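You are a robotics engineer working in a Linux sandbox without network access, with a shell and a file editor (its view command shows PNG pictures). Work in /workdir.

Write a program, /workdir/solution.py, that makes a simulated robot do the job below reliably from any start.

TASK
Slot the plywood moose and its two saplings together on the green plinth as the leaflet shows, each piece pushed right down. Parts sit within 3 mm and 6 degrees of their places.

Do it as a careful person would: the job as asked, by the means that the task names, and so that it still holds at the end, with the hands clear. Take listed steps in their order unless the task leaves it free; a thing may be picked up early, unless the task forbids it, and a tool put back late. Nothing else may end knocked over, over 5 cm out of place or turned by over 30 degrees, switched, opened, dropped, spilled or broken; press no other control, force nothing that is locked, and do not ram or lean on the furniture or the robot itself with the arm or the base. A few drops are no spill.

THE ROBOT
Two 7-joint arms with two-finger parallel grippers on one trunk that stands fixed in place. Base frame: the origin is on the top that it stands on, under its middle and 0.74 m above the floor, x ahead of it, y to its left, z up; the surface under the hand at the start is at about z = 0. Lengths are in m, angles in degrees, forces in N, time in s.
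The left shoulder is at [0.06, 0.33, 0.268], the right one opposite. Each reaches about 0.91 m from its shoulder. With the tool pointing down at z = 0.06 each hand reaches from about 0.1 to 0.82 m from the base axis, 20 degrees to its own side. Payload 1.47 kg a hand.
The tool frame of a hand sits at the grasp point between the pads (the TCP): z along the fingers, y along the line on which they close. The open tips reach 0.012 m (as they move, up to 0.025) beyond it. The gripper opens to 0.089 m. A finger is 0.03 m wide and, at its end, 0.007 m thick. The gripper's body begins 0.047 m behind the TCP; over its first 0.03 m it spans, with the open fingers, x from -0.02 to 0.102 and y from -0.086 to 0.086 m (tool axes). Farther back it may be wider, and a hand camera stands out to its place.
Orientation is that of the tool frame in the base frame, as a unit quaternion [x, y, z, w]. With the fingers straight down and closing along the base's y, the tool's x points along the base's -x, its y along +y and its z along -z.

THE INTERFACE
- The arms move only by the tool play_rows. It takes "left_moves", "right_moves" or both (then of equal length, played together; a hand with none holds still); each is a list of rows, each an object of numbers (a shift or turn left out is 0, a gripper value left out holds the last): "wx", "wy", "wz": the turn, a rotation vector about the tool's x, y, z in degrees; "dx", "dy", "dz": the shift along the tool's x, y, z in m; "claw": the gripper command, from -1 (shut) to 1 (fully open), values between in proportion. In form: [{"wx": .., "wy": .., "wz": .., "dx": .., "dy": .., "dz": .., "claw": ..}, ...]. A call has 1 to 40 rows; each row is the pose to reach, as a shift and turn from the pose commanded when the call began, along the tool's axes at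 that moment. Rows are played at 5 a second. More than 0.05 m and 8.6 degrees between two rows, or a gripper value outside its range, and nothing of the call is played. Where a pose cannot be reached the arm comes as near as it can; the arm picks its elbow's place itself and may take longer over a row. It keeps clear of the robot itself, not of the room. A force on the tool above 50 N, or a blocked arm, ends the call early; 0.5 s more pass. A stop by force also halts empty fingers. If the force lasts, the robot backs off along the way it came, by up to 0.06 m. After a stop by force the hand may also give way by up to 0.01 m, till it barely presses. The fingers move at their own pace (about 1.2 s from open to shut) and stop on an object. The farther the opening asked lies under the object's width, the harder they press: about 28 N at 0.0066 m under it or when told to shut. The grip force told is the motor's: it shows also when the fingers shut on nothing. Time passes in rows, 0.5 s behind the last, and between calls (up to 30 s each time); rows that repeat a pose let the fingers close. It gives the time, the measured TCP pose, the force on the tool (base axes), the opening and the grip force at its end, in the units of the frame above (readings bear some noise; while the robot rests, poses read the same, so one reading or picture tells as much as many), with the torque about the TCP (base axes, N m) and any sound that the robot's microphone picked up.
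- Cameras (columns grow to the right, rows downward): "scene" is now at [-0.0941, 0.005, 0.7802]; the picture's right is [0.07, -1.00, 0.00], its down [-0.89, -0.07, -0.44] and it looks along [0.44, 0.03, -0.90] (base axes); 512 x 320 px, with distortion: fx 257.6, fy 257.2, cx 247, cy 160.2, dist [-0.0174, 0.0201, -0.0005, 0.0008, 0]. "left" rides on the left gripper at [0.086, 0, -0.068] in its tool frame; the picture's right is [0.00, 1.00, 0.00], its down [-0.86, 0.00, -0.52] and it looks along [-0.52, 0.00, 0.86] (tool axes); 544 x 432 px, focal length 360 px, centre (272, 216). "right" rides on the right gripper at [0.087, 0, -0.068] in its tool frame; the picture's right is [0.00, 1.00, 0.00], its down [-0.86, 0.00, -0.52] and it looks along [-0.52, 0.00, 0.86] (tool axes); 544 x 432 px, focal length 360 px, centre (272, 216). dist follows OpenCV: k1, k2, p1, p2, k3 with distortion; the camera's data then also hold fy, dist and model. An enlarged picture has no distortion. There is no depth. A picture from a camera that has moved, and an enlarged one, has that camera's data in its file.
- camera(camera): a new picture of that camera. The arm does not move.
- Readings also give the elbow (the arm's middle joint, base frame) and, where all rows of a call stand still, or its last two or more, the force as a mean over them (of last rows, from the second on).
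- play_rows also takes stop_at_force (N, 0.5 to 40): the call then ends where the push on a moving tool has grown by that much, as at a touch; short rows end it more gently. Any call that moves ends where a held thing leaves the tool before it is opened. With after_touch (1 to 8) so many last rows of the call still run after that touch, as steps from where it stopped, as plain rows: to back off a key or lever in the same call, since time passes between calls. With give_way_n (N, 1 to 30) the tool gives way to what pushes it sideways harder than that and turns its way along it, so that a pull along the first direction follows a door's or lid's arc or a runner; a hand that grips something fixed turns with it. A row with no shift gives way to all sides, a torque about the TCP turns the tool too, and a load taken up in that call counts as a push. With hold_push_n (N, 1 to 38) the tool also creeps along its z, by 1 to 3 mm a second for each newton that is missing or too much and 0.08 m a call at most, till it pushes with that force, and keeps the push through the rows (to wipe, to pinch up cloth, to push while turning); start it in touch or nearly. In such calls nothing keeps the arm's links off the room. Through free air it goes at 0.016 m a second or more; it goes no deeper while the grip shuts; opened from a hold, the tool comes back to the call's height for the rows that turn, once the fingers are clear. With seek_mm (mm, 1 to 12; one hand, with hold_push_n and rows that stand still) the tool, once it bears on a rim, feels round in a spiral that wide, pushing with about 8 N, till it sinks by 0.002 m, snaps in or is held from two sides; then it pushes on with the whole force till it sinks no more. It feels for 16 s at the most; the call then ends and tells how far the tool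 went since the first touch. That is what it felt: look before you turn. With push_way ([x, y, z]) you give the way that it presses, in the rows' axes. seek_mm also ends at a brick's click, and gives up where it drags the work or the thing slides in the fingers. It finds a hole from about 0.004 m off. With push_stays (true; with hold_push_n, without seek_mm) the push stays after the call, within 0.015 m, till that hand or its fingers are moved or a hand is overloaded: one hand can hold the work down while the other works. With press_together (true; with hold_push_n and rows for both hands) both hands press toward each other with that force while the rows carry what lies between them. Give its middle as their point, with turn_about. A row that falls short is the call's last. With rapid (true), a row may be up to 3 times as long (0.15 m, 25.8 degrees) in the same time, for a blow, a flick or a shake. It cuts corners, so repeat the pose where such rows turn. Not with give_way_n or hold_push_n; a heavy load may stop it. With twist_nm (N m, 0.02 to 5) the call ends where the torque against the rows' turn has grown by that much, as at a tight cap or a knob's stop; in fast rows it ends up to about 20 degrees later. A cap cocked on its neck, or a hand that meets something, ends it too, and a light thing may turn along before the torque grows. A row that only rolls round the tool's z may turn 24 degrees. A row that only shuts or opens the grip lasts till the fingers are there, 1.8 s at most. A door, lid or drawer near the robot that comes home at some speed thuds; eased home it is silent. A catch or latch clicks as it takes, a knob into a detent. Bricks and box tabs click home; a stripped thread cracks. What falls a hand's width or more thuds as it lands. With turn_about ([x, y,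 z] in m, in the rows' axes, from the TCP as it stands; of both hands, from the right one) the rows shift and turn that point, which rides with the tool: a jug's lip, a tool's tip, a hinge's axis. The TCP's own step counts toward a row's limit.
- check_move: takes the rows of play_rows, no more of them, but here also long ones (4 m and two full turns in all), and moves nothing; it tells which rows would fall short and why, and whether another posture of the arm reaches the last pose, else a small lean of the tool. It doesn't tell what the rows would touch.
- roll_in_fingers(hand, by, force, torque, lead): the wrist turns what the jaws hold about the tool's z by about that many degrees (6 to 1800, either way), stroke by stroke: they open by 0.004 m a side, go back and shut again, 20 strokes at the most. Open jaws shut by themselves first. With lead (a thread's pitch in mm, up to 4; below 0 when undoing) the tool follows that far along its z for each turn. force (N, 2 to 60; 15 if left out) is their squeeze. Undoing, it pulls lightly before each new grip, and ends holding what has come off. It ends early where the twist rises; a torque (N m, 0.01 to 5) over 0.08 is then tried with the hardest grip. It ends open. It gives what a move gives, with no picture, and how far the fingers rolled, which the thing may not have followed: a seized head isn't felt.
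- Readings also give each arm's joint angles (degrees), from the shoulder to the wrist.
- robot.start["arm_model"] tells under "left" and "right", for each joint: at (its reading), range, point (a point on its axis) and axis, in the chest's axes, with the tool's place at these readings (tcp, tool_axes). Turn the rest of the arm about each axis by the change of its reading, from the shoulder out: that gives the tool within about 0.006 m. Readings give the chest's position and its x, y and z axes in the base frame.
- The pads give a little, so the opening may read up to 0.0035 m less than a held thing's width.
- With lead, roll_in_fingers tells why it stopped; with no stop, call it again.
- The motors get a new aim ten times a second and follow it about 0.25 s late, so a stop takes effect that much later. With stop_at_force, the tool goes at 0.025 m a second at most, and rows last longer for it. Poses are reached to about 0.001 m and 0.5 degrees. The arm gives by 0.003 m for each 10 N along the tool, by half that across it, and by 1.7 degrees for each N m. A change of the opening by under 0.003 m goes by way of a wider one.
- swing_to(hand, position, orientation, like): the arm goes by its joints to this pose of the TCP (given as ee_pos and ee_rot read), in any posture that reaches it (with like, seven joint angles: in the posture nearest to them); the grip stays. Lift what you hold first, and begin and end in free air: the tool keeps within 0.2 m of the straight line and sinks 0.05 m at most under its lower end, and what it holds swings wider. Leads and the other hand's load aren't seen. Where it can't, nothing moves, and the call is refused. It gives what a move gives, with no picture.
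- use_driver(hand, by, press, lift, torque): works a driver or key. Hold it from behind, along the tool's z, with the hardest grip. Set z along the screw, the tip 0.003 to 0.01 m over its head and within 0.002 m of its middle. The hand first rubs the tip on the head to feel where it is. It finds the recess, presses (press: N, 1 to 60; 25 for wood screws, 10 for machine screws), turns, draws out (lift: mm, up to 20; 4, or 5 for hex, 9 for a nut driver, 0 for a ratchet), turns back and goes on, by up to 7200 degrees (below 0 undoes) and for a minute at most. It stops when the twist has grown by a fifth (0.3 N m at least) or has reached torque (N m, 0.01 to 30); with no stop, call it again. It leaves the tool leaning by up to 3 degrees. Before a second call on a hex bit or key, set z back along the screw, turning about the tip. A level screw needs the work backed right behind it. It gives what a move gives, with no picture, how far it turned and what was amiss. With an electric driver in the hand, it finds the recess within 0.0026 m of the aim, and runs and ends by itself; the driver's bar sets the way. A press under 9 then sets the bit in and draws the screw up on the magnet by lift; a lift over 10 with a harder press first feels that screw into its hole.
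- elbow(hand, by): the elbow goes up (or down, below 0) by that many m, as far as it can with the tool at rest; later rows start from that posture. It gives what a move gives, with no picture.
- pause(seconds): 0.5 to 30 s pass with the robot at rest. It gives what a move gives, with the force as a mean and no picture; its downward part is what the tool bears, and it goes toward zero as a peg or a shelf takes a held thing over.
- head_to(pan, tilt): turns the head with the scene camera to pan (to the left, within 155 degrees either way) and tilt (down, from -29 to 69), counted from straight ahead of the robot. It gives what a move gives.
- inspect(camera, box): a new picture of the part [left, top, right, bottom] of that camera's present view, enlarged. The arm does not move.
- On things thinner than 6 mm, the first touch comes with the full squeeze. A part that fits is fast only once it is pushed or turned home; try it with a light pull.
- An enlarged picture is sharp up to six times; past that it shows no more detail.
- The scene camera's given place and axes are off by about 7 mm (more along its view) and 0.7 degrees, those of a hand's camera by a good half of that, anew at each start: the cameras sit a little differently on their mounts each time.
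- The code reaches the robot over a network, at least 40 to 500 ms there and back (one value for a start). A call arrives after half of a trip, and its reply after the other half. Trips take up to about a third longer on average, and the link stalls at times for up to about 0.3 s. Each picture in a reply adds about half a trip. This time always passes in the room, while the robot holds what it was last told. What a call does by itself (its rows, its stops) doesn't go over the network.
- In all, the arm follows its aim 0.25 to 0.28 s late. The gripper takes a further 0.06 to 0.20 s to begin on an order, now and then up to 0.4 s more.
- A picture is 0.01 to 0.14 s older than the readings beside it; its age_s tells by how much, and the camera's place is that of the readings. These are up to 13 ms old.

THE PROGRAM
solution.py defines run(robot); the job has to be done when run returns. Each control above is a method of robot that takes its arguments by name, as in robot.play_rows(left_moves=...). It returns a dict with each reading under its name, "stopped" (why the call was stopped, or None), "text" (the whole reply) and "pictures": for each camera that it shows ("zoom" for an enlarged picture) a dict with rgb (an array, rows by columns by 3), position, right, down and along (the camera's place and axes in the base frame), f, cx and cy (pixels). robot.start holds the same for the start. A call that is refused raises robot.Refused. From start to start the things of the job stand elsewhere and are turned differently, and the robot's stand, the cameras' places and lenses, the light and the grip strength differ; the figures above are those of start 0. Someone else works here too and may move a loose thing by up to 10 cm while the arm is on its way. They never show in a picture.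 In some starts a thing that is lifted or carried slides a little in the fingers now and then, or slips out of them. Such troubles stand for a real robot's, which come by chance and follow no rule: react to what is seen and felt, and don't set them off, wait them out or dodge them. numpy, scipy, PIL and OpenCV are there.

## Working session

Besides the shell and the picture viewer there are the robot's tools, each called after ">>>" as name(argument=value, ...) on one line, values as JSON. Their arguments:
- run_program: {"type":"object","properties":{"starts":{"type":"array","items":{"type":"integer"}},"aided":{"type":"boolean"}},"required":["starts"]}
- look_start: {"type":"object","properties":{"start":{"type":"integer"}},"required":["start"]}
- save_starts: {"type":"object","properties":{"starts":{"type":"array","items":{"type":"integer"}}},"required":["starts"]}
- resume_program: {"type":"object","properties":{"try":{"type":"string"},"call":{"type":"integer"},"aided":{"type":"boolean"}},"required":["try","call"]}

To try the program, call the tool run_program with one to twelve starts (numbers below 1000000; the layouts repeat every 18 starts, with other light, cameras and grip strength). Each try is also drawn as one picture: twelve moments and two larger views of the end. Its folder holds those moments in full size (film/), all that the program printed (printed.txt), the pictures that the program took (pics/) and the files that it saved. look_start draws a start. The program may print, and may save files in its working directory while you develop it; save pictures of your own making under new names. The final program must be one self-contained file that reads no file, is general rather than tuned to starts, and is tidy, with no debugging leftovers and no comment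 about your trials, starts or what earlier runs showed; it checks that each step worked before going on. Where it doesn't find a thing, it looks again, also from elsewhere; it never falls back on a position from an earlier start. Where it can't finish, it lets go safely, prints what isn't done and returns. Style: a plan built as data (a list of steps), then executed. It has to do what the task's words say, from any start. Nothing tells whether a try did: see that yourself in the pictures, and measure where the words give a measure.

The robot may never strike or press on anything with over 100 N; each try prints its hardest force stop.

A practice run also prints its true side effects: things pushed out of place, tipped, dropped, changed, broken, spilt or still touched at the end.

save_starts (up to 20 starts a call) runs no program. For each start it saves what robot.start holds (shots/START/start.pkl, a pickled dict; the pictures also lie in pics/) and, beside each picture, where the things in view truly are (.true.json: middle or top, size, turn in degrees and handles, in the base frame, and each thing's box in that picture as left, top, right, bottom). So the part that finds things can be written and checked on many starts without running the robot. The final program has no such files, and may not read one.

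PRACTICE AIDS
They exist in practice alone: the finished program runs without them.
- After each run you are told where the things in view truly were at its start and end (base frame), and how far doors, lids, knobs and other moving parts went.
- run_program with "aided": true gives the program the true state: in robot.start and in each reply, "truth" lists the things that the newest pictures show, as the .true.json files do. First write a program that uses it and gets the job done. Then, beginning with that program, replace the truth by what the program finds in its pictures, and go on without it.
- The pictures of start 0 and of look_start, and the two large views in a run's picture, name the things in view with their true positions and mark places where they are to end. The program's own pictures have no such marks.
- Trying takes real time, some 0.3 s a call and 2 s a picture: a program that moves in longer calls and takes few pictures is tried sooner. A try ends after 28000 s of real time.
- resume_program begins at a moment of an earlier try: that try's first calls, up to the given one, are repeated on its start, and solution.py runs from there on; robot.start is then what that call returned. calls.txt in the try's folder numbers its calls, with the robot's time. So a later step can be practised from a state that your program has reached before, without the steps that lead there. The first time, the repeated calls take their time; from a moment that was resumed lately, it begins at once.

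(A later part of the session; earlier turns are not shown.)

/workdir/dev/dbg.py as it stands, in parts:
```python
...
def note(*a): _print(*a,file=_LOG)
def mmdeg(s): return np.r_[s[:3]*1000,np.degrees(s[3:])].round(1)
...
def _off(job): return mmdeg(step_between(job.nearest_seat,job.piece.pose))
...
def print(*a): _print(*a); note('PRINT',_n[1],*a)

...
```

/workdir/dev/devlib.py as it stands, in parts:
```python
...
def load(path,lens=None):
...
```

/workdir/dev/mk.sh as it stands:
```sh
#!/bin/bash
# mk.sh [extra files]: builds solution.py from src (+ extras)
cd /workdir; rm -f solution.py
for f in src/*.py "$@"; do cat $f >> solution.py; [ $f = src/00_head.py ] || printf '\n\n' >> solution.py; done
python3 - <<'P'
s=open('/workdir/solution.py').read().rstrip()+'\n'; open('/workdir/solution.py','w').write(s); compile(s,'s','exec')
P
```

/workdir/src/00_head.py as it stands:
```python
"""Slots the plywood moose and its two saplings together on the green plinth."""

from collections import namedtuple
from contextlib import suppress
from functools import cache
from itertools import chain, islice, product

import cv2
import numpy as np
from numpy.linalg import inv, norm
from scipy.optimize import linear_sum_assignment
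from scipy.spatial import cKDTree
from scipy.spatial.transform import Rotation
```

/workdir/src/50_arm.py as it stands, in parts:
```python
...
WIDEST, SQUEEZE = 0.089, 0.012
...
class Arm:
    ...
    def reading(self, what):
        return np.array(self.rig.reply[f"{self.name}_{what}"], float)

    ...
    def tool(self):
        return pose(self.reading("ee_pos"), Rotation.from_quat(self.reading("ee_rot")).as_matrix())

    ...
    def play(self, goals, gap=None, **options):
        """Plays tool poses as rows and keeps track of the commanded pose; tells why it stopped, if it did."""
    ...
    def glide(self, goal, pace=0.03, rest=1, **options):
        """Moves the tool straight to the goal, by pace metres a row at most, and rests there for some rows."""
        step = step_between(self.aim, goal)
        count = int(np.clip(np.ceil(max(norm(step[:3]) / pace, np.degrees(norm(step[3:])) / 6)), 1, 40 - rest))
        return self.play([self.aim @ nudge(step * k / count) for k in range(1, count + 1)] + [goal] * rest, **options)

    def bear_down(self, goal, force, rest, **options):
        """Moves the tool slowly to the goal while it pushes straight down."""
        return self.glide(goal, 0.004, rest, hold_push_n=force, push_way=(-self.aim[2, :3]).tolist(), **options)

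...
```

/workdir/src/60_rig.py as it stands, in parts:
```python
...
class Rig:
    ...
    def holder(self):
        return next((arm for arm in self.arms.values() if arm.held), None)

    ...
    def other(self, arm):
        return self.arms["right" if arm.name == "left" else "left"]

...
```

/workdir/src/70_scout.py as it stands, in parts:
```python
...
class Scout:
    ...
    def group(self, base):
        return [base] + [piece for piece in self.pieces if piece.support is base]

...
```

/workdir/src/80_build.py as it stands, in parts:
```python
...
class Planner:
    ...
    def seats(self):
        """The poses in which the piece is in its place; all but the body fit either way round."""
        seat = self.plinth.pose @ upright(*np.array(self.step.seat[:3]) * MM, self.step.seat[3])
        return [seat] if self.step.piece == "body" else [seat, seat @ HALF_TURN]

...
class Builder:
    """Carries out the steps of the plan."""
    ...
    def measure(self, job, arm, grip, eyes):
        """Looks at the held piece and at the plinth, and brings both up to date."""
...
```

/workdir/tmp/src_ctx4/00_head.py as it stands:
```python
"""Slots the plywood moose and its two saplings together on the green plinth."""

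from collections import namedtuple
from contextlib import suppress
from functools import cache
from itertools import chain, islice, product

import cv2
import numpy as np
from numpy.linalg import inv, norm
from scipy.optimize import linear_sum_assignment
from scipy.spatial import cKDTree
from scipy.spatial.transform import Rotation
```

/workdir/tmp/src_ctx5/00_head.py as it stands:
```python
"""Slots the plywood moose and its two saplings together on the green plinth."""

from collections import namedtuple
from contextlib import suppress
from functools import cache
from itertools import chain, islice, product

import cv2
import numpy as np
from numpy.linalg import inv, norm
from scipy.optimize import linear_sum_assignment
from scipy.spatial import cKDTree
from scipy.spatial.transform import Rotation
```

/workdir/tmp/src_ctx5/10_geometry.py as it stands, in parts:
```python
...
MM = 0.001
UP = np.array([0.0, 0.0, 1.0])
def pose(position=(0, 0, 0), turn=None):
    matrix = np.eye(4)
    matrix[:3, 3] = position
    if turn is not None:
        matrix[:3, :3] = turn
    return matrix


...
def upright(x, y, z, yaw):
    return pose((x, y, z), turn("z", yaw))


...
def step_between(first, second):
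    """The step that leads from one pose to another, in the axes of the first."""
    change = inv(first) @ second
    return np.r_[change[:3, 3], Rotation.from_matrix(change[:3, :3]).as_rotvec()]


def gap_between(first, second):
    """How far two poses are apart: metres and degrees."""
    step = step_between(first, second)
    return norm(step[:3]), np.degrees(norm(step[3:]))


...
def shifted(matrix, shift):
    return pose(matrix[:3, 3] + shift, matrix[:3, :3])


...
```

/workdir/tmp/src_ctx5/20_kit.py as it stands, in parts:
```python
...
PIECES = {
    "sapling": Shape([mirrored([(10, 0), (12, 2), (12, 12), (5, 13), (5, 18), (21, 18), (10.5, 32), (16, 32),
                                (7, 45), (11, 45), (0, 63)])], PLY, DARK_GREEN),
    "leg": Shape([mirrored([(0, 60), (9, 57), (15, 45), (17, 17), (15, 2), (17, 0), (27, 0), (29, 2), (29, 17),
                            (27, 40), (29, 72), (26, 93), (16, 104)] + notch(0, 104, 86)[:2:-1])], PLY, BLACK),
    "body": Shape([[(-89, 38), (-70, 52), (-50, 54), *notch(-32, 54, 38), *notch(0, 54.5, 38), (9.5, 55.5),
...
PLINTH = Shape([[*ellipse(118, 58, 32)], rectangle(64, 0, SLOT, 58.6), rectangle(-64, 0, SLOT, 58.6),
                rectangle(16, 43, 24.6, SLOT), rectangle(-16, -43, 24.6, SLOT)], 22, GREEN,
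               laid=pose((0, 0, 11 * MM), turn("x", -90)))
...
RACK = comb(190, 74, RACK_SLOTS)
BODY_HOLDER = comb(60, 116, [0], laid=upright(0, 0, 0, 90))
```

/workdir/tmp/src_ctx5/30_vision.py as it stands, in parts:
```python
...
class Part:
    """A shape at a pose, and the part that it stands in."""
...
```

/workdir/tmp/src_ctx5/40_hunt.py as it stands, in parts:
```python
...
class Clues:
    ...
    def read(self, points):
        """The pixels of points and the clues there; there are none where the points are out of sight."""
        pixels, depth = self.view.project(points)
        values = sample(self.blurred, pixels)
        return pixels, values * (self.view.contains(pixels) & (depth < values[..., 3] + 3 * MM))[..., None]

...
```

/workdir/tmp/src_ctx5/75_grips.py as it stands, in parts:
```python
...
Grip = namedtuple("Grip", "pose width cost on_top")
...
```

```bash
cd /workdir; grep -E 'fit plinth' runs/020_start4057/log.txt | awk '{print}' | cut -c1-120 | python3 -c "
import sys,re
for l in sys.stdin:
    m=re.findall(r'\[([^\]]*)\]',l)
    try: v=[float(x) for x in m[-1].split()]
    except: continue
    if len(v)==6 and max(map(abs,v))>0.45: print(l,end='')
"
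```

```text
  [6] fit plinth 1 v [2] 0.80 [249.1 265.8  -0.2  -0.    0.  110.7]
  [88] fit plinth 1 v [22, 23] 0.79 [ 0.5  0.7 -0.5 -0.1 -0.   0.2]
  [92] fit plinth 1 v [24, 25] 0.86 [ 0.2 -0.5  0.2  0.   0.   0.2]
  [98] fit plinth 1 v [26, 27] 0.83 [-0.2 -1.6  0.1  0.   0.   0.1]
  [103] fit plinth 2 v [28, 29] 0.61 [-0.1  0.4 -0.5  0.  -0.  -0.4]
  [119] fit plinth 2 v [32, 33] 0.49 [-0.4  1.   1.3 -0.   0.1  0.1]
  [129] fit plinth 2 v [36, 37] 0.74 [-1.2 -1.4 -0.2 -0.  -0.  -0.1]
  [148] fit plinth 3 v [42, 43] 0.50 [ 0.4 -1.7 -0.4  0.  -0.1  0.6]
  [152] fit plinth 3 v [44, 45] 0.64 [-0.7  0.  -0.3 -0.   0.1 -0.3]
  [177] fit plinth 4 v [52, 53] 0.55 [-1.3  1.4 -1.3  0.   0.1  0.1]
  [181] fit plinth 4 v [54, 55] 0.63 [ 0.5  0.2  0.6  0.  -0.  -0.4]
  [187] fit plinth 4 v [56, 57] 0.64 [-0.3 -0.9  0.  -0.  -0.   0.7]
  [192] fit plinth 5 v [58, 59] 0.57 [-0.8  0.  -0.7  0.1  0.1  0.4]
  [207] fit plinth 5 v [62, 63] 0.56 [ 1.  -0.1  1.1 -0.1 -0.1 -0.3]
  [235] fit plinth 6 v [72, 73] 0.62 [-1.3  0.7 -0.4 -0.1  0.1  0.1]
  [249] fit plinth 7 v [78, 79] 0.65 [-0.5 -0.3 -0.2 -0.   0.1  0.2]
  [264] fit plinth 7 v [82, 83] 0.67 [ 0.6 -0.1  0.5 -0.  -0.1 -0. ]
  [273] fit plinth 7 v [86, 87] 0.52 [ 1.2  0.1  0.4 -0.  -0.   0.1]
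  [278] fit plinth 8 v [88, 89] 0.62 [-1.3 -0.4 -0.2 -0.  -0.   0. ]
  [302] fit plinth 8 v [96, 97] 0.61 [-0.2  0.6 -0.  -0.   0.   0.5]
  [307] fit plinth 9 v [98, 99] 0.58 [-0.1 -0.7 -0.2  0.   0.  -0.4]
  [322] fit plinth 9 v [102, 103] 0.64 [ 0.5 -0.   0.4  0.1 -0.1 -0.3]
  [350] fit plinth 10 v [112, 113] 0.66 [ 1.1  0.   0.2 -0.1 -0.  -0.2]
  [378] fit plinth 11 v [122, 123] 0.56 [ 0.4 -0.5 -0.4 -0.  -0.1  0.2]
  [386] fit plinth 11 v [126, 127] 0.48 [-1.   0.1 -0.4 -0.1  0.1  0. ]
  [391] fit plinth 12 v [128, 129] 0.64 [ 1.  -0.3  0.2  0.1 -0.2  0.1]
  [404] fit plinth 12 v [130, 131, 132, 133] 0.51 [-0.3  0.9  0.2 -0.2  0.1  0. ]
```

```bash
cd /workdir; cat > dev/ins.py <<'E'
import glob,re,sys,collections
import numpy as np
rows=[]
for f in sorted(glob.glob('/workdir/runs/01[5-9]_*/log.txt')+glob.glob('/workdir/runs/02*_*/log.txt')):
    if sys.argv[1:] and not any(a in f for a in sys.argv[1:]): continue
    txt=open(f).read()
    for m in re.finditer(r'PLACE ([a-z ]+) \[(\d+)\].*\n((?:  .*\n)*)(PRINT.*)?',txt):
        name,body=m.group(1),m.group(3)
        ms=re.findall(r'measured \d slide \[[^\]]*\] seat \[([^\]]*)\]',body)
        st=re.findall(r"     \['(stop_at_force|hold_push_n)'[^\]]*\] ([^\[]*)\[([^\]]*)\] \[([^\]]*)\]",body)
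        if len(ms)<2 or not st: continue
        stopped='stopped' in st[0][1]; seek=len(st)>1 and st[1][0]=='hold_push_n'
        rows.append((f.split('/')[-2],name,stopped,seek,'did not go into' in (m.group(4) or ''),ms[1],st[0][2],st[1][2] if seek else ''))
c=collections.defaultdict(lambda:np.zeros(4,int))
for r in rows: c[r[1]]+=(1,r[2],r[3],r[4])
for k,v in c.items(): print(k,v,'(n, stopped, seek, failed)')
for r in rows:
    if r[3]: print(r[0],r[1],'FAIL' if r[4] else 'ok',' '.join(r[5].split()),'|',' '.join(r[6].split()),'|',' '.join(r[7].split()))
E
python3 dev/ins.py
```

```text
sapling [35 23 23  0] (n, stopped, seek, failed)
leg [37 32 32  5] (n, stopped, seek, failed)
body [15  0  0  0] (n, stopped, seek, failed)
belly rib [29  0  0  0] (n, stopped, seek, failed)
shoulder rib [14  0  0  0] (n, stopped, seek, failed)
scarf [13  0  0  0] (n, stopped, seek, failed)
muzzle [13  0  0  0] (n, stopped, seek, failed)
antlers [13  0  0  0] (n, stopped, seek, failed)
017_start1 sapling ok 1.2 -0.1 15.6 -0. 0.2 -0.4 | -0. 0.1 11.2 0.1 -0. -0.1 | 1.2 -0. -0.3 0.2 -0.2 0.3
017_start1 leg ok 0.8 0.8 16.4 0. -0.4 -0.2 | -0.4 -0.1 10.4 -0.3 -0. 0.2 | 0.2 -0.2 0. -0.4 -0.3 -0.1
017_start1 leg ok 0.8 0.9 16.8 0.1 -0. 0.4 | 0.3 0.1 11.7 0.1 -0. -0. | 0.2 1. -1.3 0.1 0.5 0.9
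017_start2 sapling ok -0.6 -1.2 15.9 0.1 0. 0.1 | 0. 0.1 10.6 0.1 0. 0.1 | -0.7 0.1 -0.8 -0.2 0.4 -0.1
017_start2 sapling ok 0.2 0.1 15.4 -0.3 -0.1 -0.4 | -0.5 -0.7 11.2 0.2 0.2 0.1 | 4.1 -1.7 -1.1 0.9 -1. -0.4
017_start2 sapling ok -0.5 0.7 13.3 -0.1 0.2 0.4 | -0.4 0.7 11.5 -0.1 0.2 -0. | -0.1 -1.1 -1.1 0.3 0.1 0.3
017_start2 leg ok 1. 0.3 16.3 0. -0.3 0. | 0.6 -0.5 11.6 0. -0.3 0. | 0.2 1.1 -0.8 0.1 0.3 0.1
017_start2 leg ok 0.3 -1.3 16.4 -0.1 0.1 0.2 | 0.6 -0.3 12.2 -0.1 0.1 0.2 | 1.1 -0.1 -0.5 -0.6 0. 0.4
017_start4 sapling ok -0.6 0.1 14.6 0.1 -0. 0.8 | -0.3 -0.3 11.7 0.1 -0. -0. | -0.1 -0.1 -0.9 -0.4 -0.1 -0.2
017_start4 sapling ok -0.2 0.2 15.6 -0.2 0.2 -0.4 | 0.2 0.5 9.9 0.3 -0.1 0. | -0.7 0.2 -0.6 0.1 -0.2 -0.6
017_start4 leg ok 0.3 -0.3 16. -0.2 0.7 0.4 | -0.1 -0.3 12.5 -0.1 -0. -0.1 | -0.8 -0.1 0. -0.2 0.2 -0.8
017_start4 leg ok -1.8 0. 17.1 0.1 0.8 -0.8 | 0.2 0.4 11.6 -0. -0.1 -0.1 | -4.1 0.5 -0.2 -0.1 1. -1.1
017_start5 sapling ok 0.6 0.6 15.7 0.1 0.2 0. | -0.2 -0.6 10.7 -0.1 0.2 0. | 0. 1.1 -2.9 0. 0.3 -1.9
017_start5 sapling ok -0.3 -0.7 15.9 0.4 -0.2 0.2 | -0.2 -0.1 11.1 -0.1 0.1 0.1 | 0.8 -3.5 -1.4 1. 0.1 0.3
017_start5 leg ok 0.9 0.1 15.8 0.2 -0.7 0.2 | -0. -0.6 11.6 -0. 0. 0.2 | -0.1 0.4 -1. -1. 0.4 -0.1
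018_start6 sapling ok 0.6 -0.7 16. -0. -0.2 -0.1 | 0.6 0. 12.2 -0. -0.2 -0.1 | 0.2 0.4 -0.2 0.5 0.3 -0.2
018_start7 sapling ok -0.7 0.6 15.1 0.2 0.5 -0.1 | 0.2 0.8 12.4 0.2 -0.1 -0.1 | -0.5 -1.1 -0. 0.4 -0.2 -0.1
018_start8 sapling ok 0.9 0.4 16. 0. -0.2 -0.4 | 0.8 -0. 11.4 0.1 -0.2 0.1 | 0.1 -0.7 -1.8 -0.2 0.1 1.3
018_start8 sapling ok -0. -0.8 16.7 0.2 -0. -0.3 | 0.4 -0. 12.9 0.2 -0. -0.3 | 1.2 -0.7 0.4 0.5 0.3 -0.7
018_start8 leg ok 1.3 -0.8 17.3 -0.1 0.1 0. | -0.1 -0. 11.9 -0.1 -0. 0. | -0.2 -1.3 -0.7 -0.1 -0.1 0.1
018_start8 leg ok -0.4 0. 15.9 -0.1 0.2 0. | 0.4 0. 12.3 -0.1 0.2 0. | -0.7 -0.1 -0.2 0.5 0.1 0.4
018_start9 sapling ok 0.6 -0.1 16.8 0.1 -0.2 0.1 | 0. 0.6 12.1 0.1 -0.2 0.1 | -0.4 -1. -0.3 0.9 -0. 0.2
019_start10 sapling ok -1.3 -0.8 16. 0.3 0.8 -0.6 | -0.4 0.2 12.1 -0.1 -0. -0. | -0.2 -1.1 -0.5 0.3 -0.2 -0.1
019_start10 leg ok 1. 0.1 15.4 -0.2 0. -0.2 | -0.3 -0.5 11.6 -0.2 0. -0.2 | -1.4 -0. -1.1 -0.7 0.3 -0.3
019_start10 leg ok 1.9 -0.3 16.3 0.1 -0.2 0.2 | 0.5 -0.4 12.6 0.1 -0.2 0.2 | 3.7 0.5 0.5 1.8 -1.3 0.1
019_start15 sapling ok -0.4 0.1 16.3 -0. 0.3 0.2 | 0.8 -0.2 11.7 0. -0.2 0.3 | -0.6 1.5 -0.7 -0.6 -0.7 0.1
019_start15 sapling ok 0.4 -0.6 15.9 -0.2 0.2 0.3 | -1. -0.5 11.9 -0.2 0.2 -0.2 | -0. -0.1 -0.3 -0.1 -0.3 -0.2
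019_start15 leg ok -0.1 0.5 17.1 0.1 0.2 -0.2 | -0.6 0.4 12.1 -0. 0.2 -0.2 | -3.3 0.9 -0. -1. 1.8 -0.1
019_start15 leg ok -0.3 0.4 18.4 0.1 1. -0.3 | 0.3 1. 11. 0.1 -0. -0.3 | -0.3 -0.9 -1.5 0.4 0.2 0.5
019_start17 leg ok 0.1 0.2 16.2 0. 0. 0.1 | -0.5 0.2 12.1 0. 0. 0.1 | 0.7 0.8 -0.2 -0.5 -0. -0.2
019_start3 sapling ok 0.2 0.4 15.5 -0.1 -0.4 0.2 | 0.3 0.3 9.6 -0.1 -0.4 0.2 | 0.4 -0.3 -1.6 -0.2 -0.2 -0.8
019_start3 leg ok 0.6 -0.9 15.6 -0.1 0.1 -0.1 | 0.4 -1. 12.3 -0.1 0.1 -0.1 | 0.4 1.2 -0.2 -0.2 0.1 -0.2
019_start3 leg ok 0.6 -0.1 16.5 0.2 -0.1 -0. | 0.4 0.4 12.2 0.2 -0.1 -0. | 0.6 -0.3 -0.3 1.1 -0.3 0.3
020_start1006 sapling ok 0. -0.6 16.1 -0.2 0.3 0.2 | -0.2 0.2 10. -0.2 0.3 0.2 | 0.4 -1.7 -1.6 0.2 0.1 0.3
020_start1006 sapling ok 0.4 -0.5 16.2 -0. 0. -0.5 | 0.4 -1.1 11.5 -0. 0. 0.1 | 1. 1.5 -0.8 -0.8 0.1 0.2
020_start1006 leg ok -1.2 -0.2 16. 0.1 0.3 0.4 | 0.3 -0.3 11.9 0.1 0.1 -0. | -0.6 0.8 -0.4 -0.2 0.1 0.4
020_start2023 sapling ok -0.2 -0.3 15.6 -0.1 -0.9 0.6 | -0.2 0.5 11.5 0.1 -0.1 0.1 | 0.5 -0.4 -0.5 0.4 0.6 -0.5
020_start2023 leg ok 1.4 0.6 15.7 0.1 -0.1 0.2 | 0. 0.2 12. 0.1 -0.1 0.2 | -1.9 0.9 -0.3 -0.7 -0.1 -0.5
020_start2023 leg ok 0.2 0.3 14.6 0.1 -0.1 0.7 | 0.4 0.3 11.5 0. -0.3 0.2 | 1. -1.4 -0.9 1. -0.5 -0.2
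020_start3040 sapling ok 0.5 -0.1 16.1 0.1 0.1 0.3 | -0.5 -0.1 12.1 0.2 0.1 0.3 | 0.6 0.6 -0.9 0.3 0.6 0.6
020_start3040 leg ok -0.7 -0.6 16.1 0.1 0.1 -0.1 | -0.4 -0. 11.6 0.1 0.1 -0.1 | -0.6 -0.6 -0.6 -0.3 0.3 -0.7
020_start3040 leg ok 0.5 -0. 16. -0. -0.4 -0.1 | 0.4 -0.7 12.2 -0.1 -0.2 -0.1 | 0.7 1.3 0.2 -0.5 -0.4 -0.4
020_start4057 sapling ok 1.9 0.5 16.5 0.2 0.1 0. | 0.3 0.3 11.9 0.2 0.1 0. | 0.9 -1.7 -0. 0.5 -0.1 -0.7
020_start4057 sapling ok -0.2 0.7 15.1 -0. -0.2 0.1 | 0.7 1.1 11.6 -0. -0.2 0.1 | -1.3 -2.1 -0.5 0.3 0.2 -0.4
020_start4057 leg ok 0.4 -0.2 16.9 -0. 0.4 0.2 | -0.1 0.6 12.3 0.3 -0. -0.2 | 0.7 -0.3 0.3 1.1 -0. -0.2
020_start4057 leg ok 0.1 0.1 15.8 0. 0.2 0.7 | -0.7 0.3 11.9 0.1 0.2 0.2 | 1.1 -0.6 0.1 0.3 0.4 0.
020_start5074 leg FAIL -0.4 -0.2 16.2 -0. -0. -0.2 | 0.1 -0.8 12. -0. -0. -0.2 | 1.5 -4.1 11. -0.1 0.2 -0.4
020_start5074 leg FAIL -0.7 -0.2 16.3 -0.1 0.1 -0.1 | -0.1 -0.3 11.6 -0.2 0. -0.1 | 1.5 -2.3 10.7 0.1 0.4 1.4
020_start5074 leg ok 0.1 -0.9 15.6 -0.4 -0. -0.2 | -0.1 -0.1 10.5 0.1 -0.1 -0.1 | -0. -1.2 -0.8 0.2 0.5 0.2
020_start5074 leg FAIL 0.2 -0.1 13.4 -0. -0. 0.1 | 0.1 -0.4 12.4 -0. -0. 0.1 | 1.4 -3.6 11.6 -0.1 -0.1 0.1
020_start5074 leg FAIL -1.4 0.3 16. 0.3 0.5 -0.3 | 0.5 0.3 11.8 0. 0.1 0.2 | 2.1 -3.1 10.8 0.2 0.1 -0.8
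020_start5074 leg FAIL -0. 0.1 14.8 0.1 -0.2 -0.1 | 0.3 -0.5 11.7 0.1 -0.2 -0.1 | 2.4 -1.7 10.9 -0.1 0.2 -0.4
020_start5074 leg ok -0.2 -0.4 16.2 -0.2 0.3 -0. | -0.1 -0.1 11.2 -0.1 0.2 -0. | 1.7 1.4 -1. -0.1 0.2 -0.2
020_start6091 leg ok 1. -0.7 14.9 -0.2 -0.2 -0.1 | 1.3 -0.8 12.1 -0.2 -0.2 -0.1 | 0.4 0.8 -0.1 -1. 0.2 0.1
020_start6091 leg ok -0. -0.4 15.3 -0.1 0.1 0. | -0.2 -0.1 11.7 -0.1 0.1 0. | -1.1 0.9 -0.4 -0.5 -0.1 -0.3
```

```bash
cd /workdir; sed -n '129,134p;144,146p;157,160p;186,188p;199,201p' runs/020_start5074/calls.txt; head -3 runs/020_start5074/calls.txt; ls runs | tr '\n' ' '; ls runs/020_start5074/state* | head -12 | tr '\n' ' '; head -c 900 dev/e5.py
```

```text
129 222.3 s inspect
130 222.5 s inspect
131 224.8 s play_rows
132 242.0 s play_rows
133 243.1 s play_rows
134 244.9 s play_rows
144 256.3 s play_rows
145 273.6 s play_rows
146 274.6 s play_rows
157 288.0 s play_rows
158 306.0 s play_rows
159 307.5 s play_rows
160 309.4 s play_rows
186 346.3 s play_rows
187 363.5 s play_rows
188 364.6 s play_rows
199 377.9 s play_rows
200 395.2 s play_rows
201 396.3 s play_rows
1 2.1 s swing_to
2 3.2 s pause
3 3.4 s camera
002_start12 003_start12 004_start12 005_start12 006_start13 007_start12 008_start12 009_start14 010_start1 010_start11 010_start16 010_start2 010_start4 010_start6 010_start7 010_start9 011_start14 012_start0 012_start1 013_start0 013_start1 013_start2 013_start3 013_start4 013_start5 014_start0 015_start0 016_start1 016_start2 016_start4 016_start5 017_start1 017_start2 017_start4 017_start5 018_start6 018_start7 018_start8 018_start9 019_start10 019_start15 019_start17 019_start3 020_start1006 020_start2023 020_start3040 020_start4057 020_start5074 020_start6091 runs/020_start5074/state055.pkl runs/020_start5074/state064.pkl runs/020_start5074/state083.pkl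 runs/020_start5074/state092.pkl runs/020_start5074/state111.pkl runs/020_start5074/state120.pkl runs/020_start5074/state134.pkl runs/020_start5074/state147.pkl runs/020_start5074/state167.pkl runs/020_start5074/state176.pkl runs/020_start5074/state189.pkl runs/020_start5074/state202.pkl def run(robot):
    rig=Rig(robot); L,R=rig.arms['left'],rig.arms['right']
    P=pose((0.3,0.0,0.27),turn('x',45))      # piece frame: z toward the right arm and up, y toward the left arm and up
    for w,zc,top in ((0.054,0.030,0.057),(0.036,0.022,0.042)):
        giver=P@pose((0,-0.0025,zc),np.c_[(0,0,-1.),(1.,0,0),(0,-1.,0)])@pose((0,0,-tip_reach(w)))
        taker=P@pose((0,0,top),turn('z',180)@TOOL_DOWN)@pose((0,0,-tip_reach(0.006)))
        R.set_gap(0.022); L.set_gap(w)
        rig.park(R)
        rig.travel(L,[[giver]])
        rig.travel(R,[[taker@pose((0,0,-0.12)),taker]],may_clear=False,meeting=True)
        for back in (0.06,0.03,0.015,0.0,-0.005,-0.01):
            goal=taker@pose((0,0,-back)); st=R.glide(goal,pace=0.01,rest=3)
            note(w,back,st,mmdeg(step_between(goal,R.tool)),mmdeg(step_between(giver,L.tool)),R.reading('contact_force'),rig.reply['text'][-300:] if 
```

```bash
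cd /workdir; cat > dev/resume.py <<'E'
# resume.py run statecall start out: writes a snippet that restores the builder on a resumed robot
import sys,pickle,base64
run,call,start,out=sys.argv[1:5]
d=pickle.load(open(f'/workdir/runs/{run}/state{int(call):03d}.pkl','rb'))
v=pickle.load(open(f'/workdir/shots/{start}/start.pkl','rb'))['pictures']
d['pics']={n:dict(f=v[n]['f'],cx=v[n]['cx'],cy=v[n]['cy'],shape=v[n]['rgb'].shape) for n in('left','right')}
open(out,'w').write(f'''
import base64
_D=pickle.loads(base64.b64decode({base64.b64encode(pickle.dumps(d,2))!r}))
class _Proxy:
    def __init__(s,r):
        s._r=r; s.start={{**_D['reply'],**r.start,**_D['start'],'pictures':{{n:dict(p,rgb=np.zeros(p['shape'],np.uint8)) for n,p in _D['pics'].items()}}}}
    def __getattr__(s,k): return getattr(s._r,k)
def restored(robot):
    b=Builder(_Proxy(robot)); d=_D; ns=len(d['parts'])-12; SH=dict(PIECES,plinth=PLINTH,rack=RACK,holder=BODY_HOLDER)
    b.scout.stands=[Part(n,SH[n],p) for n,p,_,_ in d['parts'][1:1+ns]]
    parts=[b.plinth]+b.scout.stands+b.scout.pieces
    for q,(n,p,s,i) in zip(parts,d['parts']):
        q.pose,q.support=p,None if s is None else parts[s]
        if i: b.scene.append(q)
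    b.rig.width,b.rig.front=d['width'],d['front']
    for n,(c,cast,aim,h,g) in d['arms'].items():
        a=b.rig.arms[n]; a.lens.correction,a.lens.cast,a.held,a.grip=c,cast,None if h is None else parts[h],Grip(*g) if g else None
        if a.held: a.asked_gap=max(0,a.grip.width-SQUEEZE); a.held.pose=a.tool@a.grip.pose
    return b
''')
E
cat > dev/e6.py <<'E'
def run(robot):
    b=restored(robot); arm=b.rig.holder(); job=next(j for j in b.jobs if j.piece is arm.held); piece,step,grip=job.piece,job.step,arm.grip
    eyes=[arm,b.rig.other(arm)]; dice=np.random.default_rng(3); route=int(job.nearest_seat is not None and gap_between(job.seats[0],piece.pose)[1]>90)
    def raised(h,err=np.eye(4)): return shifted(job.seats[route]@err,h*MM*UP)@inv(arm.grip.pose)
    def height(): return (piece.pose[2,3]-job.seats[0][2,3])/MM
    def sweep(force,span,pace):
        across=piece.pose[:3,1]*(1,1,0); ys=np.r_[np.arange(0,span,pace),np.arange(span,-span,-pace),np.arange(-span,0.01,pace)]
        arm.play([shifted(arm.aim,y*MM*across) for y in ys],hold_push_n=force,push_way=(-arm.aim[2,:3]).tolist())
    S={'seek6':lambda:arm.bear_down(arm.aim,10,rest=4,seek_mm=6),'sweep2':lambda:sweep(2,2.5,0.5),'sweep3':lambda:sweep(3.5,3,0.5),'seek3':lambda:arm.bear_down(arm.aim,10,rest=4,seek_mm=3)}
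    res={k:[] for k in S}
    for n in range(7):
      for name,f in S.items():
        if name=='seek3' and n%2: continue
        old=b.plinth.pose; b.measure(job,arm,grip,eyes); moved_by=mmdeg(step_between(old,b.plinth.pose))
        err=upright(dice.uniform(-.7,.7)*MM,dice.choice([-1,1])*dice.uniform(.4,1.0)*MM,0,dice.uniform(-.25,.25))
        arm.play([raised(step.depth+3-k,err) for k in range(10)]+[raised(step.depth-6,err)],stop_at_force=4)
        if height()>step.depth-1.5:
            t=b.rig.reply['t']; o=_off(job); f(); res[name].append(round(height(),1))
            note('TRIAL',name,o,'->',_off(job),arm.reading('contact_force'),f"{b.rig.reply['t']-t:.0f}s",'plinth before',moved_by)
            if n<1: note(b.rig.reply['text'][:500])
        arm.glide(shifted(arm.aim,(step.depth+4-height())*MM*UP),pace=0.003,rest=2); arm.glide(raised(step.depth+4),pace=0.002,rest=3)
    print(res)
E
ls shots | tr '\n' ' '; python3 dev/resume.py 020_start5074 120 16 tmp/res.py; dev/mk.sh dev/dbg.py tmp/res.py dev/e6.py; python3 -c "
import pickle
for s in (16,3):
    v=pickle.load(open(f'/workdir/shots/{s}/start.pkl','rb'))['pictures']; print({n:(v[n]['f'],v[n]['cx'],v[n]['cy']) for n in v})
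d=pickle.load(open('/workdir/runs/020_start5074/v001.pkl','rb')); print(d['pic']['f'],d['pic']['cx'])"
```

```text
0 1 10 11 12 13 14 15 16 17 2 3 4 5 6 7 8 9 {'scene': (240.9, 247.0, 160.2), 'right': (360.5, 272.0, 216.0), 'left': (360.5, 272.0, 216.0)}
{'scene': (412.2, 247.0, 160.2), 'right': (360.5, 272.0, 216.0), 'left': (360.5, 272.0, 216.0)}
360.5 272.0
```

>>> resume_program(try="020_start5074", call=130)

```text
start 5074: the program crashed; ended at 527 s after 115 calls; force stops 0; side effects: moose legs1 is still touched; picture: runs/021_start5074/film.png
truly, at the start (base frame, m): oval plinth middle [0.231, -0.025, 0.011], turned -29.0 degrees; leg piece middle [0.349, 0.268, 0.064], turned -115.0 degrees; leg piece middle [0.3, 0.165, 0.064], turned -115.0 degrees; belly rib middle [0.334, 0.237, 0.046], turned -115.0 degrees; belly rib middle [0.286, 0.134, 0.046], turned -115.0 degrees; shoulder rib middle [0.318, 0.203, 0.055], turned -115.0 degrees; moose scarf middle [0.375, -0.3, 0.043], turned -121.0 degrees; antler piece middle [0.316, -0.398, 0.056], turned -121.0 degrees; moose muzzle middle [0.336, -0.366, 0.038], turned -121.0 degrees; fir sapling middle [0.394, -0.268, 0.044], turned -121.0 degrees; fir sapling middle [0.355, -0.333, 0.044], turned -121.0 degrees; moose body middle [0.421, -0.061, 0.055], turned -92.0 degrees; leaflet middle [0.572, -0.021, 0.133], turned -91.0 degrees; narrow slotted holder middle [0.421, -0.035, 0.013], turned -92.0 degrees; slotted holder middle [0.318, 0.203, 0.013], turned -115.0 degrees; slotted holder middle [0.355, -0.333, 0.013], turned -121.0 degrees
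truly, at the end (base frame, m): oval plinth middle [0.227, -0.015, 0.011], turned -27.0 degrees; leg piece middle [0.349, 0.268, 0.064], turned -115.0 degrees; leg piece middle [0.287, -0.038, 0.076], turned 153.0 degrees; belly rib middle [0.334, 0.237, 0.046], turned -115.0 degrees; belly rib middle [0.286, 0.134, 0.046], turned -115.0 degrees; shoulder rib middle [0.318, 0.203, 0.055], turned -115.0 degrees; moose scarf middle [0.374, -0.301, 0.043], turned -121.0 degrees; antler piece middle [0.316, -0.399, 0.056], turned -121.0 degrees; moose muzzle middle [0.336, -0.366, 0.038], turned -121.0 degrees; fir sapling middle [0.194, -0.046, 0.042], turned -117.0 degrees; fir sapling middle [0.261, 0.017, 0.042], turned -116.0 degrees; moose body middle [0.421, -0.061, 0.055], turned -92.0 degrees; narrow slotted holder middle [0.421, -0.035, 0.013], turned -92.0 degrees; slotted holder middle [0.355, -0.333, 0.013], turned -121.0 degrees; slotted holder middle [0.318, 0.203, 0.013], turned -115.0 degrees; leaflet middle [0.572, -0.021, 0.133], turned -91.0 degrees
Traceback (most recent call last):
  File "solution.py", line 977, in call
    reply = getattr(self.robot, control)(**arguments)
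Refused: row 1 steps farther than a row can; nothing moved

The above exception was the direct cause of the following exception:

Traceback (most recent call last):
  File "solution.py", line 2087, in run
    arm.play([raised(step.depth+3-k,err) for k in range(10)]+[raised(step.depth-6,err)],stop_at_force=4)
    ~~~~~~~~^^^^^^^^^^^^^^^^^^^^^^^^^^^^^^^^^^^^^^^^^^^^^^^^^^^^^^^^^^^^^^^^^^^^^^^^^^^^^^^^^^^^^^^^^^^^
  File "solution.py", line 2034, in _play
    r=_pl(self,goals,gap,**o)
  File "solution.py", line 809, in play
    stopped = self.rig.call("play_rows", **{f"{self.name}_moves": rows}, **options)["stopped"]
              ~~~~~~~~~~~~~^^^^^^^^^^^^^^^^^^^^^^^^^^^^^^^^^^^^^^^^^^^^^^^^^^^^^^^^
  File "solution.py", line 2007, in g
    r=f(self,*a,**k)
  File "solution.py", line 1960, in _logged_call
    try: r=_call(self,control,**k)
           ~~~~~^^^^^^^^^^^^^^^^^^
  File "solution.py", line 979, in call
    raise NoWay(f"{control} was refused: {refusal}") from refusal
<run_path>.NoWay: play_rows was refused: row 1 steps farther than a row can; nothing moved
```

```bash
cd /workdir; grep -vE "^     \[|fit plinth" runs/021_start5074/log.txt | cut -c1-210 | grep -E 'TRIAL|sank|spiral|felt|RAISED|hand' | head -40; echo; tail -14 runs/021_start5074/log.txt | cut -c1-200
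```

```text
TRIAL seek6 [-0.7 -1.2 11.7  0.   0.1  0. ] -> [ 0.7  1.  -1.2 -1.   0.2  0.2] [ 0.7 -0.1  1. ] 15s plinth before [ 0.1 -0.3 -0.5 -0.1 -0.   0.1]
TRIAL sweep2 [-0.3 -0.3 11.9  0.3 -0.1 -0.2] -> [ 0.4 -0.8  4.7  0.1 -0.1 -0.2] [-0.5  0.   0.1] 5s plinth before [-0.6  0.4 -0.1  0.  -0.   0.2]
TRIAL seek3 [ 0.4 -1.  11.7 -0.4 -0.1  0.4] -> [-1.8 -2.9 11.  -0.6 -0.1 -0.7] [3.2 3.2 6.9] 17s plinth before [ 0.1 -0.1  0.1 -0.  -0.  -0.1]
TRIAL seek6 [-1.1  2.5 11.4  0.3 -0.1  0.8] -> [-6.9  0.5  5.8 -0.1 -0.1  0.2] [ 0.  -1.4  5.7] 17s plinth before [ 0.2 -0.   0.1 -0.  -0.   0. ]
TRIAL sweep2 [ 1.2  3.9 10.6  0.5  0.1 -0.2] -> [ 0.6  2.8 10.4  0.4  0.2 -0.2] [1.1 0.9 2.4] 5s plinth before [-1.8  0.3  0.  -0.   0.  -0. ]
TRIAL sweep3 [ 1.2  1.1 11.9  0.1 -0.1  0.1] -> [ 0.9  0.8  8.3 -0.1 -0.   0.1] [ 0.2 -1.4 -0.6] 6s plinth before [-0.4  0.1 -0.3  0.   0.   0.1]
TRIAL seek6 [-0.1 -0.5 11.6  0.  -0.1  0.1] -> [-4.4  1.4  8.5 -1.2  0.6 -0.1] [ 2. -4.  5.] 17s plinth before [-0.1  0.1  0.1 -0.  -0.   0.1]
TRIAL sweep2 [ 1.   5.1 11.1  0.9 -0.5 -0. ] -> [ 1.9  5.7 11.1  1.3 -0.7 -0. ] [0.9 0.5 2.8] 5s plinth before [-4.3  0.8  0.5 -0.  -0.   0.1]
TRIAL sweep3 [-0.4  1.3 11.4  0.1  0.3 -0.1] -> [-0.1  0.8  5.9  0.   0.1 -0.1] [ 1.6  1.2 -0.1] 6s plinth before [-1.4  0.5 -0.5  0.   0.   0.6]
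TRIAL seek3 [ 0.5  0.5 11.1  0.1  0.2  0. ] -> [ 1.2 -1.4 -1.2  0.1  0.3  0.7] [-4.4 -1.4  9.8] 18s plinth before [-0.3 -0.4  0.   0.  -0.  -0.1]
TRIAL seek6 [ 2.3  0.1 11.   0.1  0.1 -1. ] -> [ 2.5  1.  -0.7  1.1 -0.3 -0.2] [-0.4  0.   1.1] 4s plinth before [1.8 1.9 0.1 0.  0.  1.2]
TRIAL sweep2 [ 0.1 -0.2 11.5  0.2  0.1 -0.2] -> [-0.1 -0.7  1.4 -0.1 -0.1 -0. ] [ 0.   0.1 -0.6] 5s plinth before [-0.2  1.5 -0.1  0.  -0.  -0.1]
TRIAL sweep3 [ 1.3  0.3 11.6  0.1 -0.1  0.3] -> [ 0.4  0.6  3.5 -0.1  0.   0.3] [ 0.5 -1.1  0. ] 6s plinth before [ 0.8  0.  -0.  -0.  -0.   0. ]
TRIAL sweep2 [ 0.1 -1.2 12.  -0.  -0.2  0. ] -> [ 0.1 -1.4 11.8 -0.1 -0.   0. ] [0.8 0.6 3.1] 5s plinth before [ 0.2  0.   0.1  0.  -0.   0. ]
TRIAL sweep3 [ 0.  -0.3 11.6  0.2 -0.1 -0. ] -> [ 0.5 -1.2 -0.5  0.3 -0.3 -0. ] [-0.7  2.   3.8] 6s plinth before [ 0.2 -0.   0.1  0.  -0.  -0. ]
TRIAL seek3 [-0.  -0.3 11.7  0.1  0.2  0. ] -> [ 1.9 -2.7 11.  -0.   0.5 -1. ] [-1.3  0.7  6.7] 17s plinth before [ 0.6 -0.  -0.   0.  -0.   0. ]
TRIAL seek6 [ 1.1  1.  11.3  0.1 -0.2  1. ] -> [-4.9  1.5  5.  -0.8  0.  -0. ] [-0.1 -2.8  7.8] 17s plinth before [ 0.1  0.1 -0.  -0.   0.   0. ]
  [115] RAISED play_rows play_rows was refused: row 1 steps farther than a row can; nothing moved

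TRIAL seek3 [-0.  -0.3 11.7  0.1  0.2  0. ] -> [ 1.9 -2.7 11.  -0.   0.5 -1. ] [-1.3  0.7  6.7] 17s plinth before [ 0.6 -0.  -0.   0.  -0.   0. ]
  [108] fit plinth 3 v [37, 38] 0.61 [ 0.1  0.1 -0.  -0.   0.   0. ]
  [108] fit leg 1 v [37, 38] 0.79 [ 0.3  0.4  0.5  0.1 -0.1 -0.1]
  measured 2 slide [-0.3  0.1 -5.7  0.1  0.  -0. ] seat [ 1.4  1.2 11.8  0.  -0.3  0.5] F [-0.1  0.  -0.8]
     ['stop_at_force'] stopped in row 3 (left ha [ 1.1  1.  11.3  0.1 -0.2  1. ] [0.1 1.4 0. ]
     ['hold_push_n', 'push_way']  [-4.9  1.5  5.  -0.8  0.  -0. ] [-0.1 -2.8  7.8]
TRIAL seek6 [ 1.1  1.  11.3  0.1 -0.2  1. ] -> [-4.9  1.5  5.  -0.8  0.  -0. ] [-0.1 -2.8  7.8] 17s plinth before [ 0.1  0.1 -0.  -0.   0.   0. ]
  [114] fit plinth 3 v [39, 40] 0.61 [-2.7  1.4  0.4 -0.  -0.  -0.1]
  [114] fit leg 1 v [39, 40] 0.00 (0.24)
  [114] fit leg 1 v [39, 40] 0.31 [ 6.4 -0.4  0.5 -0.1 -0.3  0.1]
  [114] fit leg 1 v [39, 40] 0.41 [289.8 -34.2  23.2   3.   -4.3  63.3]
  [114] fit leg 1 v [39, 40] 0.87 [ 4.   0.1  0.3  0.  -5.1  0.3]
  measured 2 slide [14.1 -0.5 -2.5 -0.2 -9.7  0.2] seat [ 15.4   0.5  14.2   0.3 -10.    0.3] F [ 0.4 -0.1 -1. ]
  [115] RAISED play_rows play_rows was refused: row 1 steps farther than a row can; nothing moved
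```

```bash
cd /workdir; python3 - <<'E'
s=open('dev/e6.py').read()
s=s.replace("S={'seek6':lambda:arm.bear_down(arm.aim,10,rest=4,seek_mm=6),'sweep2':lambda:sweep(2,2.5,0.5),'sweep3':lambda:sweep(3.5,3,0.5),'seek3':lambda:arm.bear_down(arm.aim,10,rest=4,seek_mm=3)}",
"S={'3.5/3':lambda:sweep(3.5,3,0.5),'3/3.5':lambda:sweep(3,3.5,0.5),'2.5/3':lambda:sweep(2.5,3,0.35)}")
s=s.replace("for n in range(7):","for n in range(10):")
s=s.replace("        err=upright","        arm.glide(raised(step.depth+4),pace=0.002,rest=2)\n        err=upright")
s=s.replace("            if n<1: note(b.rig.reply['text'][:500])\n","")
open('dev/e6.py','w').write(s)
E
dev/mk.sh dev/dbg.py tmp/res.py dev/e6.py
```

```text
(no output)
```

>>> resume_program(try="020_start5074", call=130)

```text
start 5074: the program ran to its end; ended at 614 s after 205 calls; force stops 0; side effects: moose legs1 is still touched; picture: runs/022_start5074/film.png
truly, at the start (base frame, m): oval plinth middle [0.231, -0.025, 0.011], turned -29.0 degrees; leg piece middle [0.349, 0.268, 0.064], turned -115.0 degrees; leg piece middle [0.3, 0.165, 0.064], turned -115.0 degrees; belly rib middle [0.334, 0.237, 0.046], turned -115.0 degrees; belly rib middle [0.286, 0.134, 0.046], turned -115.0 degrees; shoulder rib middle [0.318, 0.203, 0.055], turned -115.0 degrees; moose scarf middle [0.375, -0.3, 0.043], turned -121.0 degrees; antler piece middle [0.316, -0.398, 0.056], turned -121.0 degrees; moose muzzle middle [0.336, -0.366, 0.038], turned -121.0 degrees; fir sapling middle [0.394, -0.268, 0.044], turned -121.0 degrees; fir sapling middle [0.355, -0.333, 0.044], turned -121.0 degrees; moose body middle [0.421, -0.061, 0.055], turned -92.0 degrees; leaflet middle [0.572, -0.021, 0.133],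 turned -91.0 degrees; narrow slotted holder middle [0.421, -0.035, 0.013], turned -92.0 degrees; slotted holder middle [0.318, 0.203, 0.013], turned -115.0 degrees; slotted holder middle [0.355, -0.333, 0.013], turned -121.0 degrees
truly, at the end (base frame, m): oval plinth middle [0.229, -0.024, 0.011], turned -29.0 degrees; leg piece middle [0.349, 0.268, 0.064], turned -115.0 degrees; leg piece middle [0.285, -0.055, 0.078], turned 151.0 degrees; belly rib middle [0.334, 0.237, 0.046], turned -115.0 degrees; belly rib middle [0.286, 0.134, 0.046], turned -115.0 degrees; shoulder rib middle [0.318, 0.203, 0.055], turned -115.0 degrees; moose scarf middle [0.374, -0.301, 0.043], turned -121.0 degrees; antler piece middle [0.316, -0.399, 0.056], turned -121.0 degrees; moose muzzle middle [0.336, -0.366, 0.038], turned -121.0 degrees; fir sapling middle [0.195, -0.054, 0.042], turned -119.0 degrees; fir sapling middle [0.264, 0.006, 0.042], turned -119.0 degrees; moose body middle [0.421, -0.061, 0.055], turned -92.0 degrees; narrow slotted holder middle [0.421, -0.035, 0.013], turned -92.0 degrees; slotted holder middle [0.355, -0.333, 0.013], turned -121.0 degrees; leaflet middle [0.572, -0.021, 0.133], turned -91.0 degrees; slotted holder middle [0.318, 0.203, 0.013], turned -115.0 degrees
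{'3.5/3': [np.float64(-0.2), np.float64(11.8), np.float64(4.4), np.float64(3.2), np.float64(-0.0), np.float64(11.8), np.float64(9.9), np.float64(11.5), np.float64(11.8)], '3/3.5': [np.float64(-0.5), np.float64(1.6), np.float64(3.0), np.float64(-0.4), np.float64(9.5), np.float64(4.6), np.float64(11.5), np.float64(5.4), np.float64(11.8)], '2.5/3': [np.float64(2.1), np.float64(-0.3), np.float64(0.4), np.float64(-0.4), np.float64(1.6), np.float64(0.9), np.float64(2.6)]}
```

```bash
cd /workdir; grep TRIAL runs/022_start5074/log.txt | sed 's/  */ /g' | sort -k2,2 -s | cut -c1-170
```

```text
TRIAL 2.5/3 [-0.1 1.3 12. 0.4 0.1 -0.1] -> [-0.1 0.1 2.1 0.2 0. 0. ] [ 0. -0.5 0.3] 8s plinth before [-0.3 0. -0.2 0. -0. 0. ]
TRIAL 2.5/3 [-0.6 -0.9 11.6 0.3 0.1 0. ] -> [-0.3 -1.5 -0.3 0.3 0.2 0. ] [-0.3 0.5 1.6] 8s plinth before [-0.2 0.1 -0.1 0. -0. 0. ]
TRIAL 2.5/3 [ 0.9 1.2 11.8 -0.1 -0.2 0.1] -> [ 0.7 0.5 0.4 -0.1 -0.2 0.1] [ 0.7 -0.2 0.4] 8s plinth before [ 0. 0.1 0.2 -0. 0. 0.1]
TRIAL 2.5/3 [ 0.1 -0.4 11.8 -0.2 -0.1 0. ] -> [-0.1 -0.7 -0.4 -0.1 0.1 0.4] [-1.2 0.2 3.2] 8s plinth before [-0.1 0.1 -0. 0. -0. 0.1]
TRIAL 2.5/3 [-0.3 1.7 11.5 0.1 -0.1 -0.1] -> [ 0.1 0.9 1.6 -0.1 -0.3 -0.1] [ 1.2 -0.1 0.6] 8s plinth before [-0.5 -0.1 0.1 0. -0. -0.1]
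TRIAL 2.5/3 [ 0.5 -0.6 11.6 0.3 0.1 0.2] -> [ 0.3 -0.5 0.9 0.2 0.2 0.2] [0.1 0.3 0.4] 8s plinth before [-0.7 0.4 0. -0. 0. 0.2]
TRIAL 2.5/3 [-0.2 0.9 11.8 0.6 0.1 -0.2] -> [-0.1 0.1 2.6 0.2 0.2 -0.2] [ 0.2 1.4 -0.9] 8s plinth before [ 0.2 0. 0.1 0. -0. -0.1]
TRIAL 3.5/3 [-0.8 -0.8 11.7 -0.1 0. -0.2] -> [-0.1 -0.2 -0.2 0.2 -0.1 0.2] [0.3 0.5 3.5] 6s plinth before [ 0.2 -0.4 -0.3 -0.1 -0. 0.1]
TRIAL 3.5/3 [ 0.8 1.6 12. 0.3 0.1 -0.1] -> [ 0. -0. 11.8 -0. 0.2 -0. ] [-1.1 -1.1 4. ] 6s plinth before [-0.4 0.1 -0.1 0. 0. 0. ]
TRIAL 3.5/3 [ 0.5 1.2 11.7 0.4 -0.2 -0. ] -> [ 0.6 0.6 4.4 0.1 -0.2 -0. ] [1.1 0.1 0. ] 6s plinth before [-0.1 0. -0.1 -0. 0. -0. ]
TRIAL 3.5/3 [ 0.9 -0.2 11.7 -0.2 -0.2 0.1] -> [-0.2 -0.8 3.2 -0.3 -0.1 0.2] [-0.3 0.1 0.8] 6s plinth before [-0.2 -0.1 -0.1 -0. 0. -0.1]
TRIAL 3.5/3 [-0.2 -0.4 12. -0.1 -0.1 -0.1] -> [-0. -1.6 -0. 0.1 0. 0. ] [-0.4 1.8 3. ] 6s plinth before [-0.4 0.1 -0.3 -0. 0. 0.1]
TRIAL 3.5/3 [ 0.2 1.4 12. 0.3 -0.1 -0.1] -> [ 0.5 1.1 11.8 0.1 -0.1 0. ] [ 0.8 -0.3 2.9] 6s plinth before [-0.1 0. -0.1 -0. 0. 0.1]
TRIAL 3.5/3 [-1.4 1.3 11.8 0.2 0.4 0.1] -> [-0.3 -0.3 9.9 0. 0.4 0.2] [0.5 0.6 3.5] 6s plinth before [-0.6 -0.1 -0.2 -0. 0. -0.1]
TRIAL 3.5/3 [ 1. 1. 11.7 0.4 -0.1 0. ] -> [ 1. 0.5 11.5 0.1 -0.1 0.1] [ 0.9 -0.3 2.1] 6s plinth before [ 0.1 -0. 0. 0. -0. -0. ]
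TRIAL 3.5/3 [-0.2 1.2 12.2 0.2 -0.4 -0.3] -> [-0.6 0.2 11.8 -0.1 -0.2 -0.3] [ 1.1 -1.3 1.7] 6s plinth before [ 0.2 0. 0. 0. -0. 0.1]
TRIAL 3/3.5 [-1.3 -0.8 11.5 -0.1 0.2 -0.4] -> [-0.6 -0.6 -0.5 0. 0.1 -0.3] [0.1 1.6 4.1] 6s plinth before [-0.1 -0.1 -0. 0. -0. 0.1]
TRIAL 3/3.5 [ 0.3 0.7 11.8 0.1 0.1 -0. ] -> [-0. 0.6 1.6 -0.1 0.1 0.1] [ 1. 0.1 -0.1] 6s plinth before [ 0.1 -0. 0.2 -0. 0. -0. ]
TRIAL 3/3.5 [ 0.3 1.1 11.5 0.3 0.1 0. ] -> [ 0.2 0.8 3. -0.1 0.1 0. ] [ 0.4 -0.8 -0.5] 6s plinth before [ 0.6 -0.1 0.4 0. -0. -0. ]
TRIAL 3/3.5 [ 0.2 0.1 11.5 0.2 -0.2 0.1] -> [ 0.3 -0.4 -0.4 0.1 -0.1 0.1] [0.8 0.9 3.2] 6s plinth before [ 0.2 0. 0.2 -0. 0. 0. ]
TRIAL 3/3.5 [ 2. -0.1 11.8 -0.2 -0.2 0. ] -> [ 0.4 0.2 9.5 -0.1 0.1 0.1] [ 0.3 -2.4 2.5] 6s plinth before [ 0.3 0.1 0. -0. -0. 0.2]
TRIAL 3/3.5 [-1.5 1. 11.6 -0.1 0.3 -0. ] -> [-0.2 0.8 4.6 -0.2 -0. -0. ] [ 0.5 -0.6 0.4] 6s plinth before [ 0. -0.1 0.1 0. -0. -0. ]
TRIAL 3/3.5 [-1.5 1.9 11.7 -0. -0.2 -0.5] -> [-2.3 2. 11.6 -0. -0. -0.5] [0.5 1. 2.8] 6s plinth before [-0.1 -0.2 0.1 0. 0. -0.1]
TRIAL 3/3.5 [ 0.6 1.5 11.9 0.3 0. 0. ] -> [ 0.6 0.6 5.4 -0.1 -0. 0. ] [ 1.7 -0.3 -0.1] 6s plinth before [0.1 0. 0. 0. 0. 0. ]
TRIAL 3/3.5 [-0.1 1.4 12. -0.1 -0.1 0.1] -> [ 0. 1.5 11.8 0.1 0. 0.2] [2.3 0.3 3.5] 6s plinth before [-0.2 0. -0.1 -0. 0. 0. ]
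```

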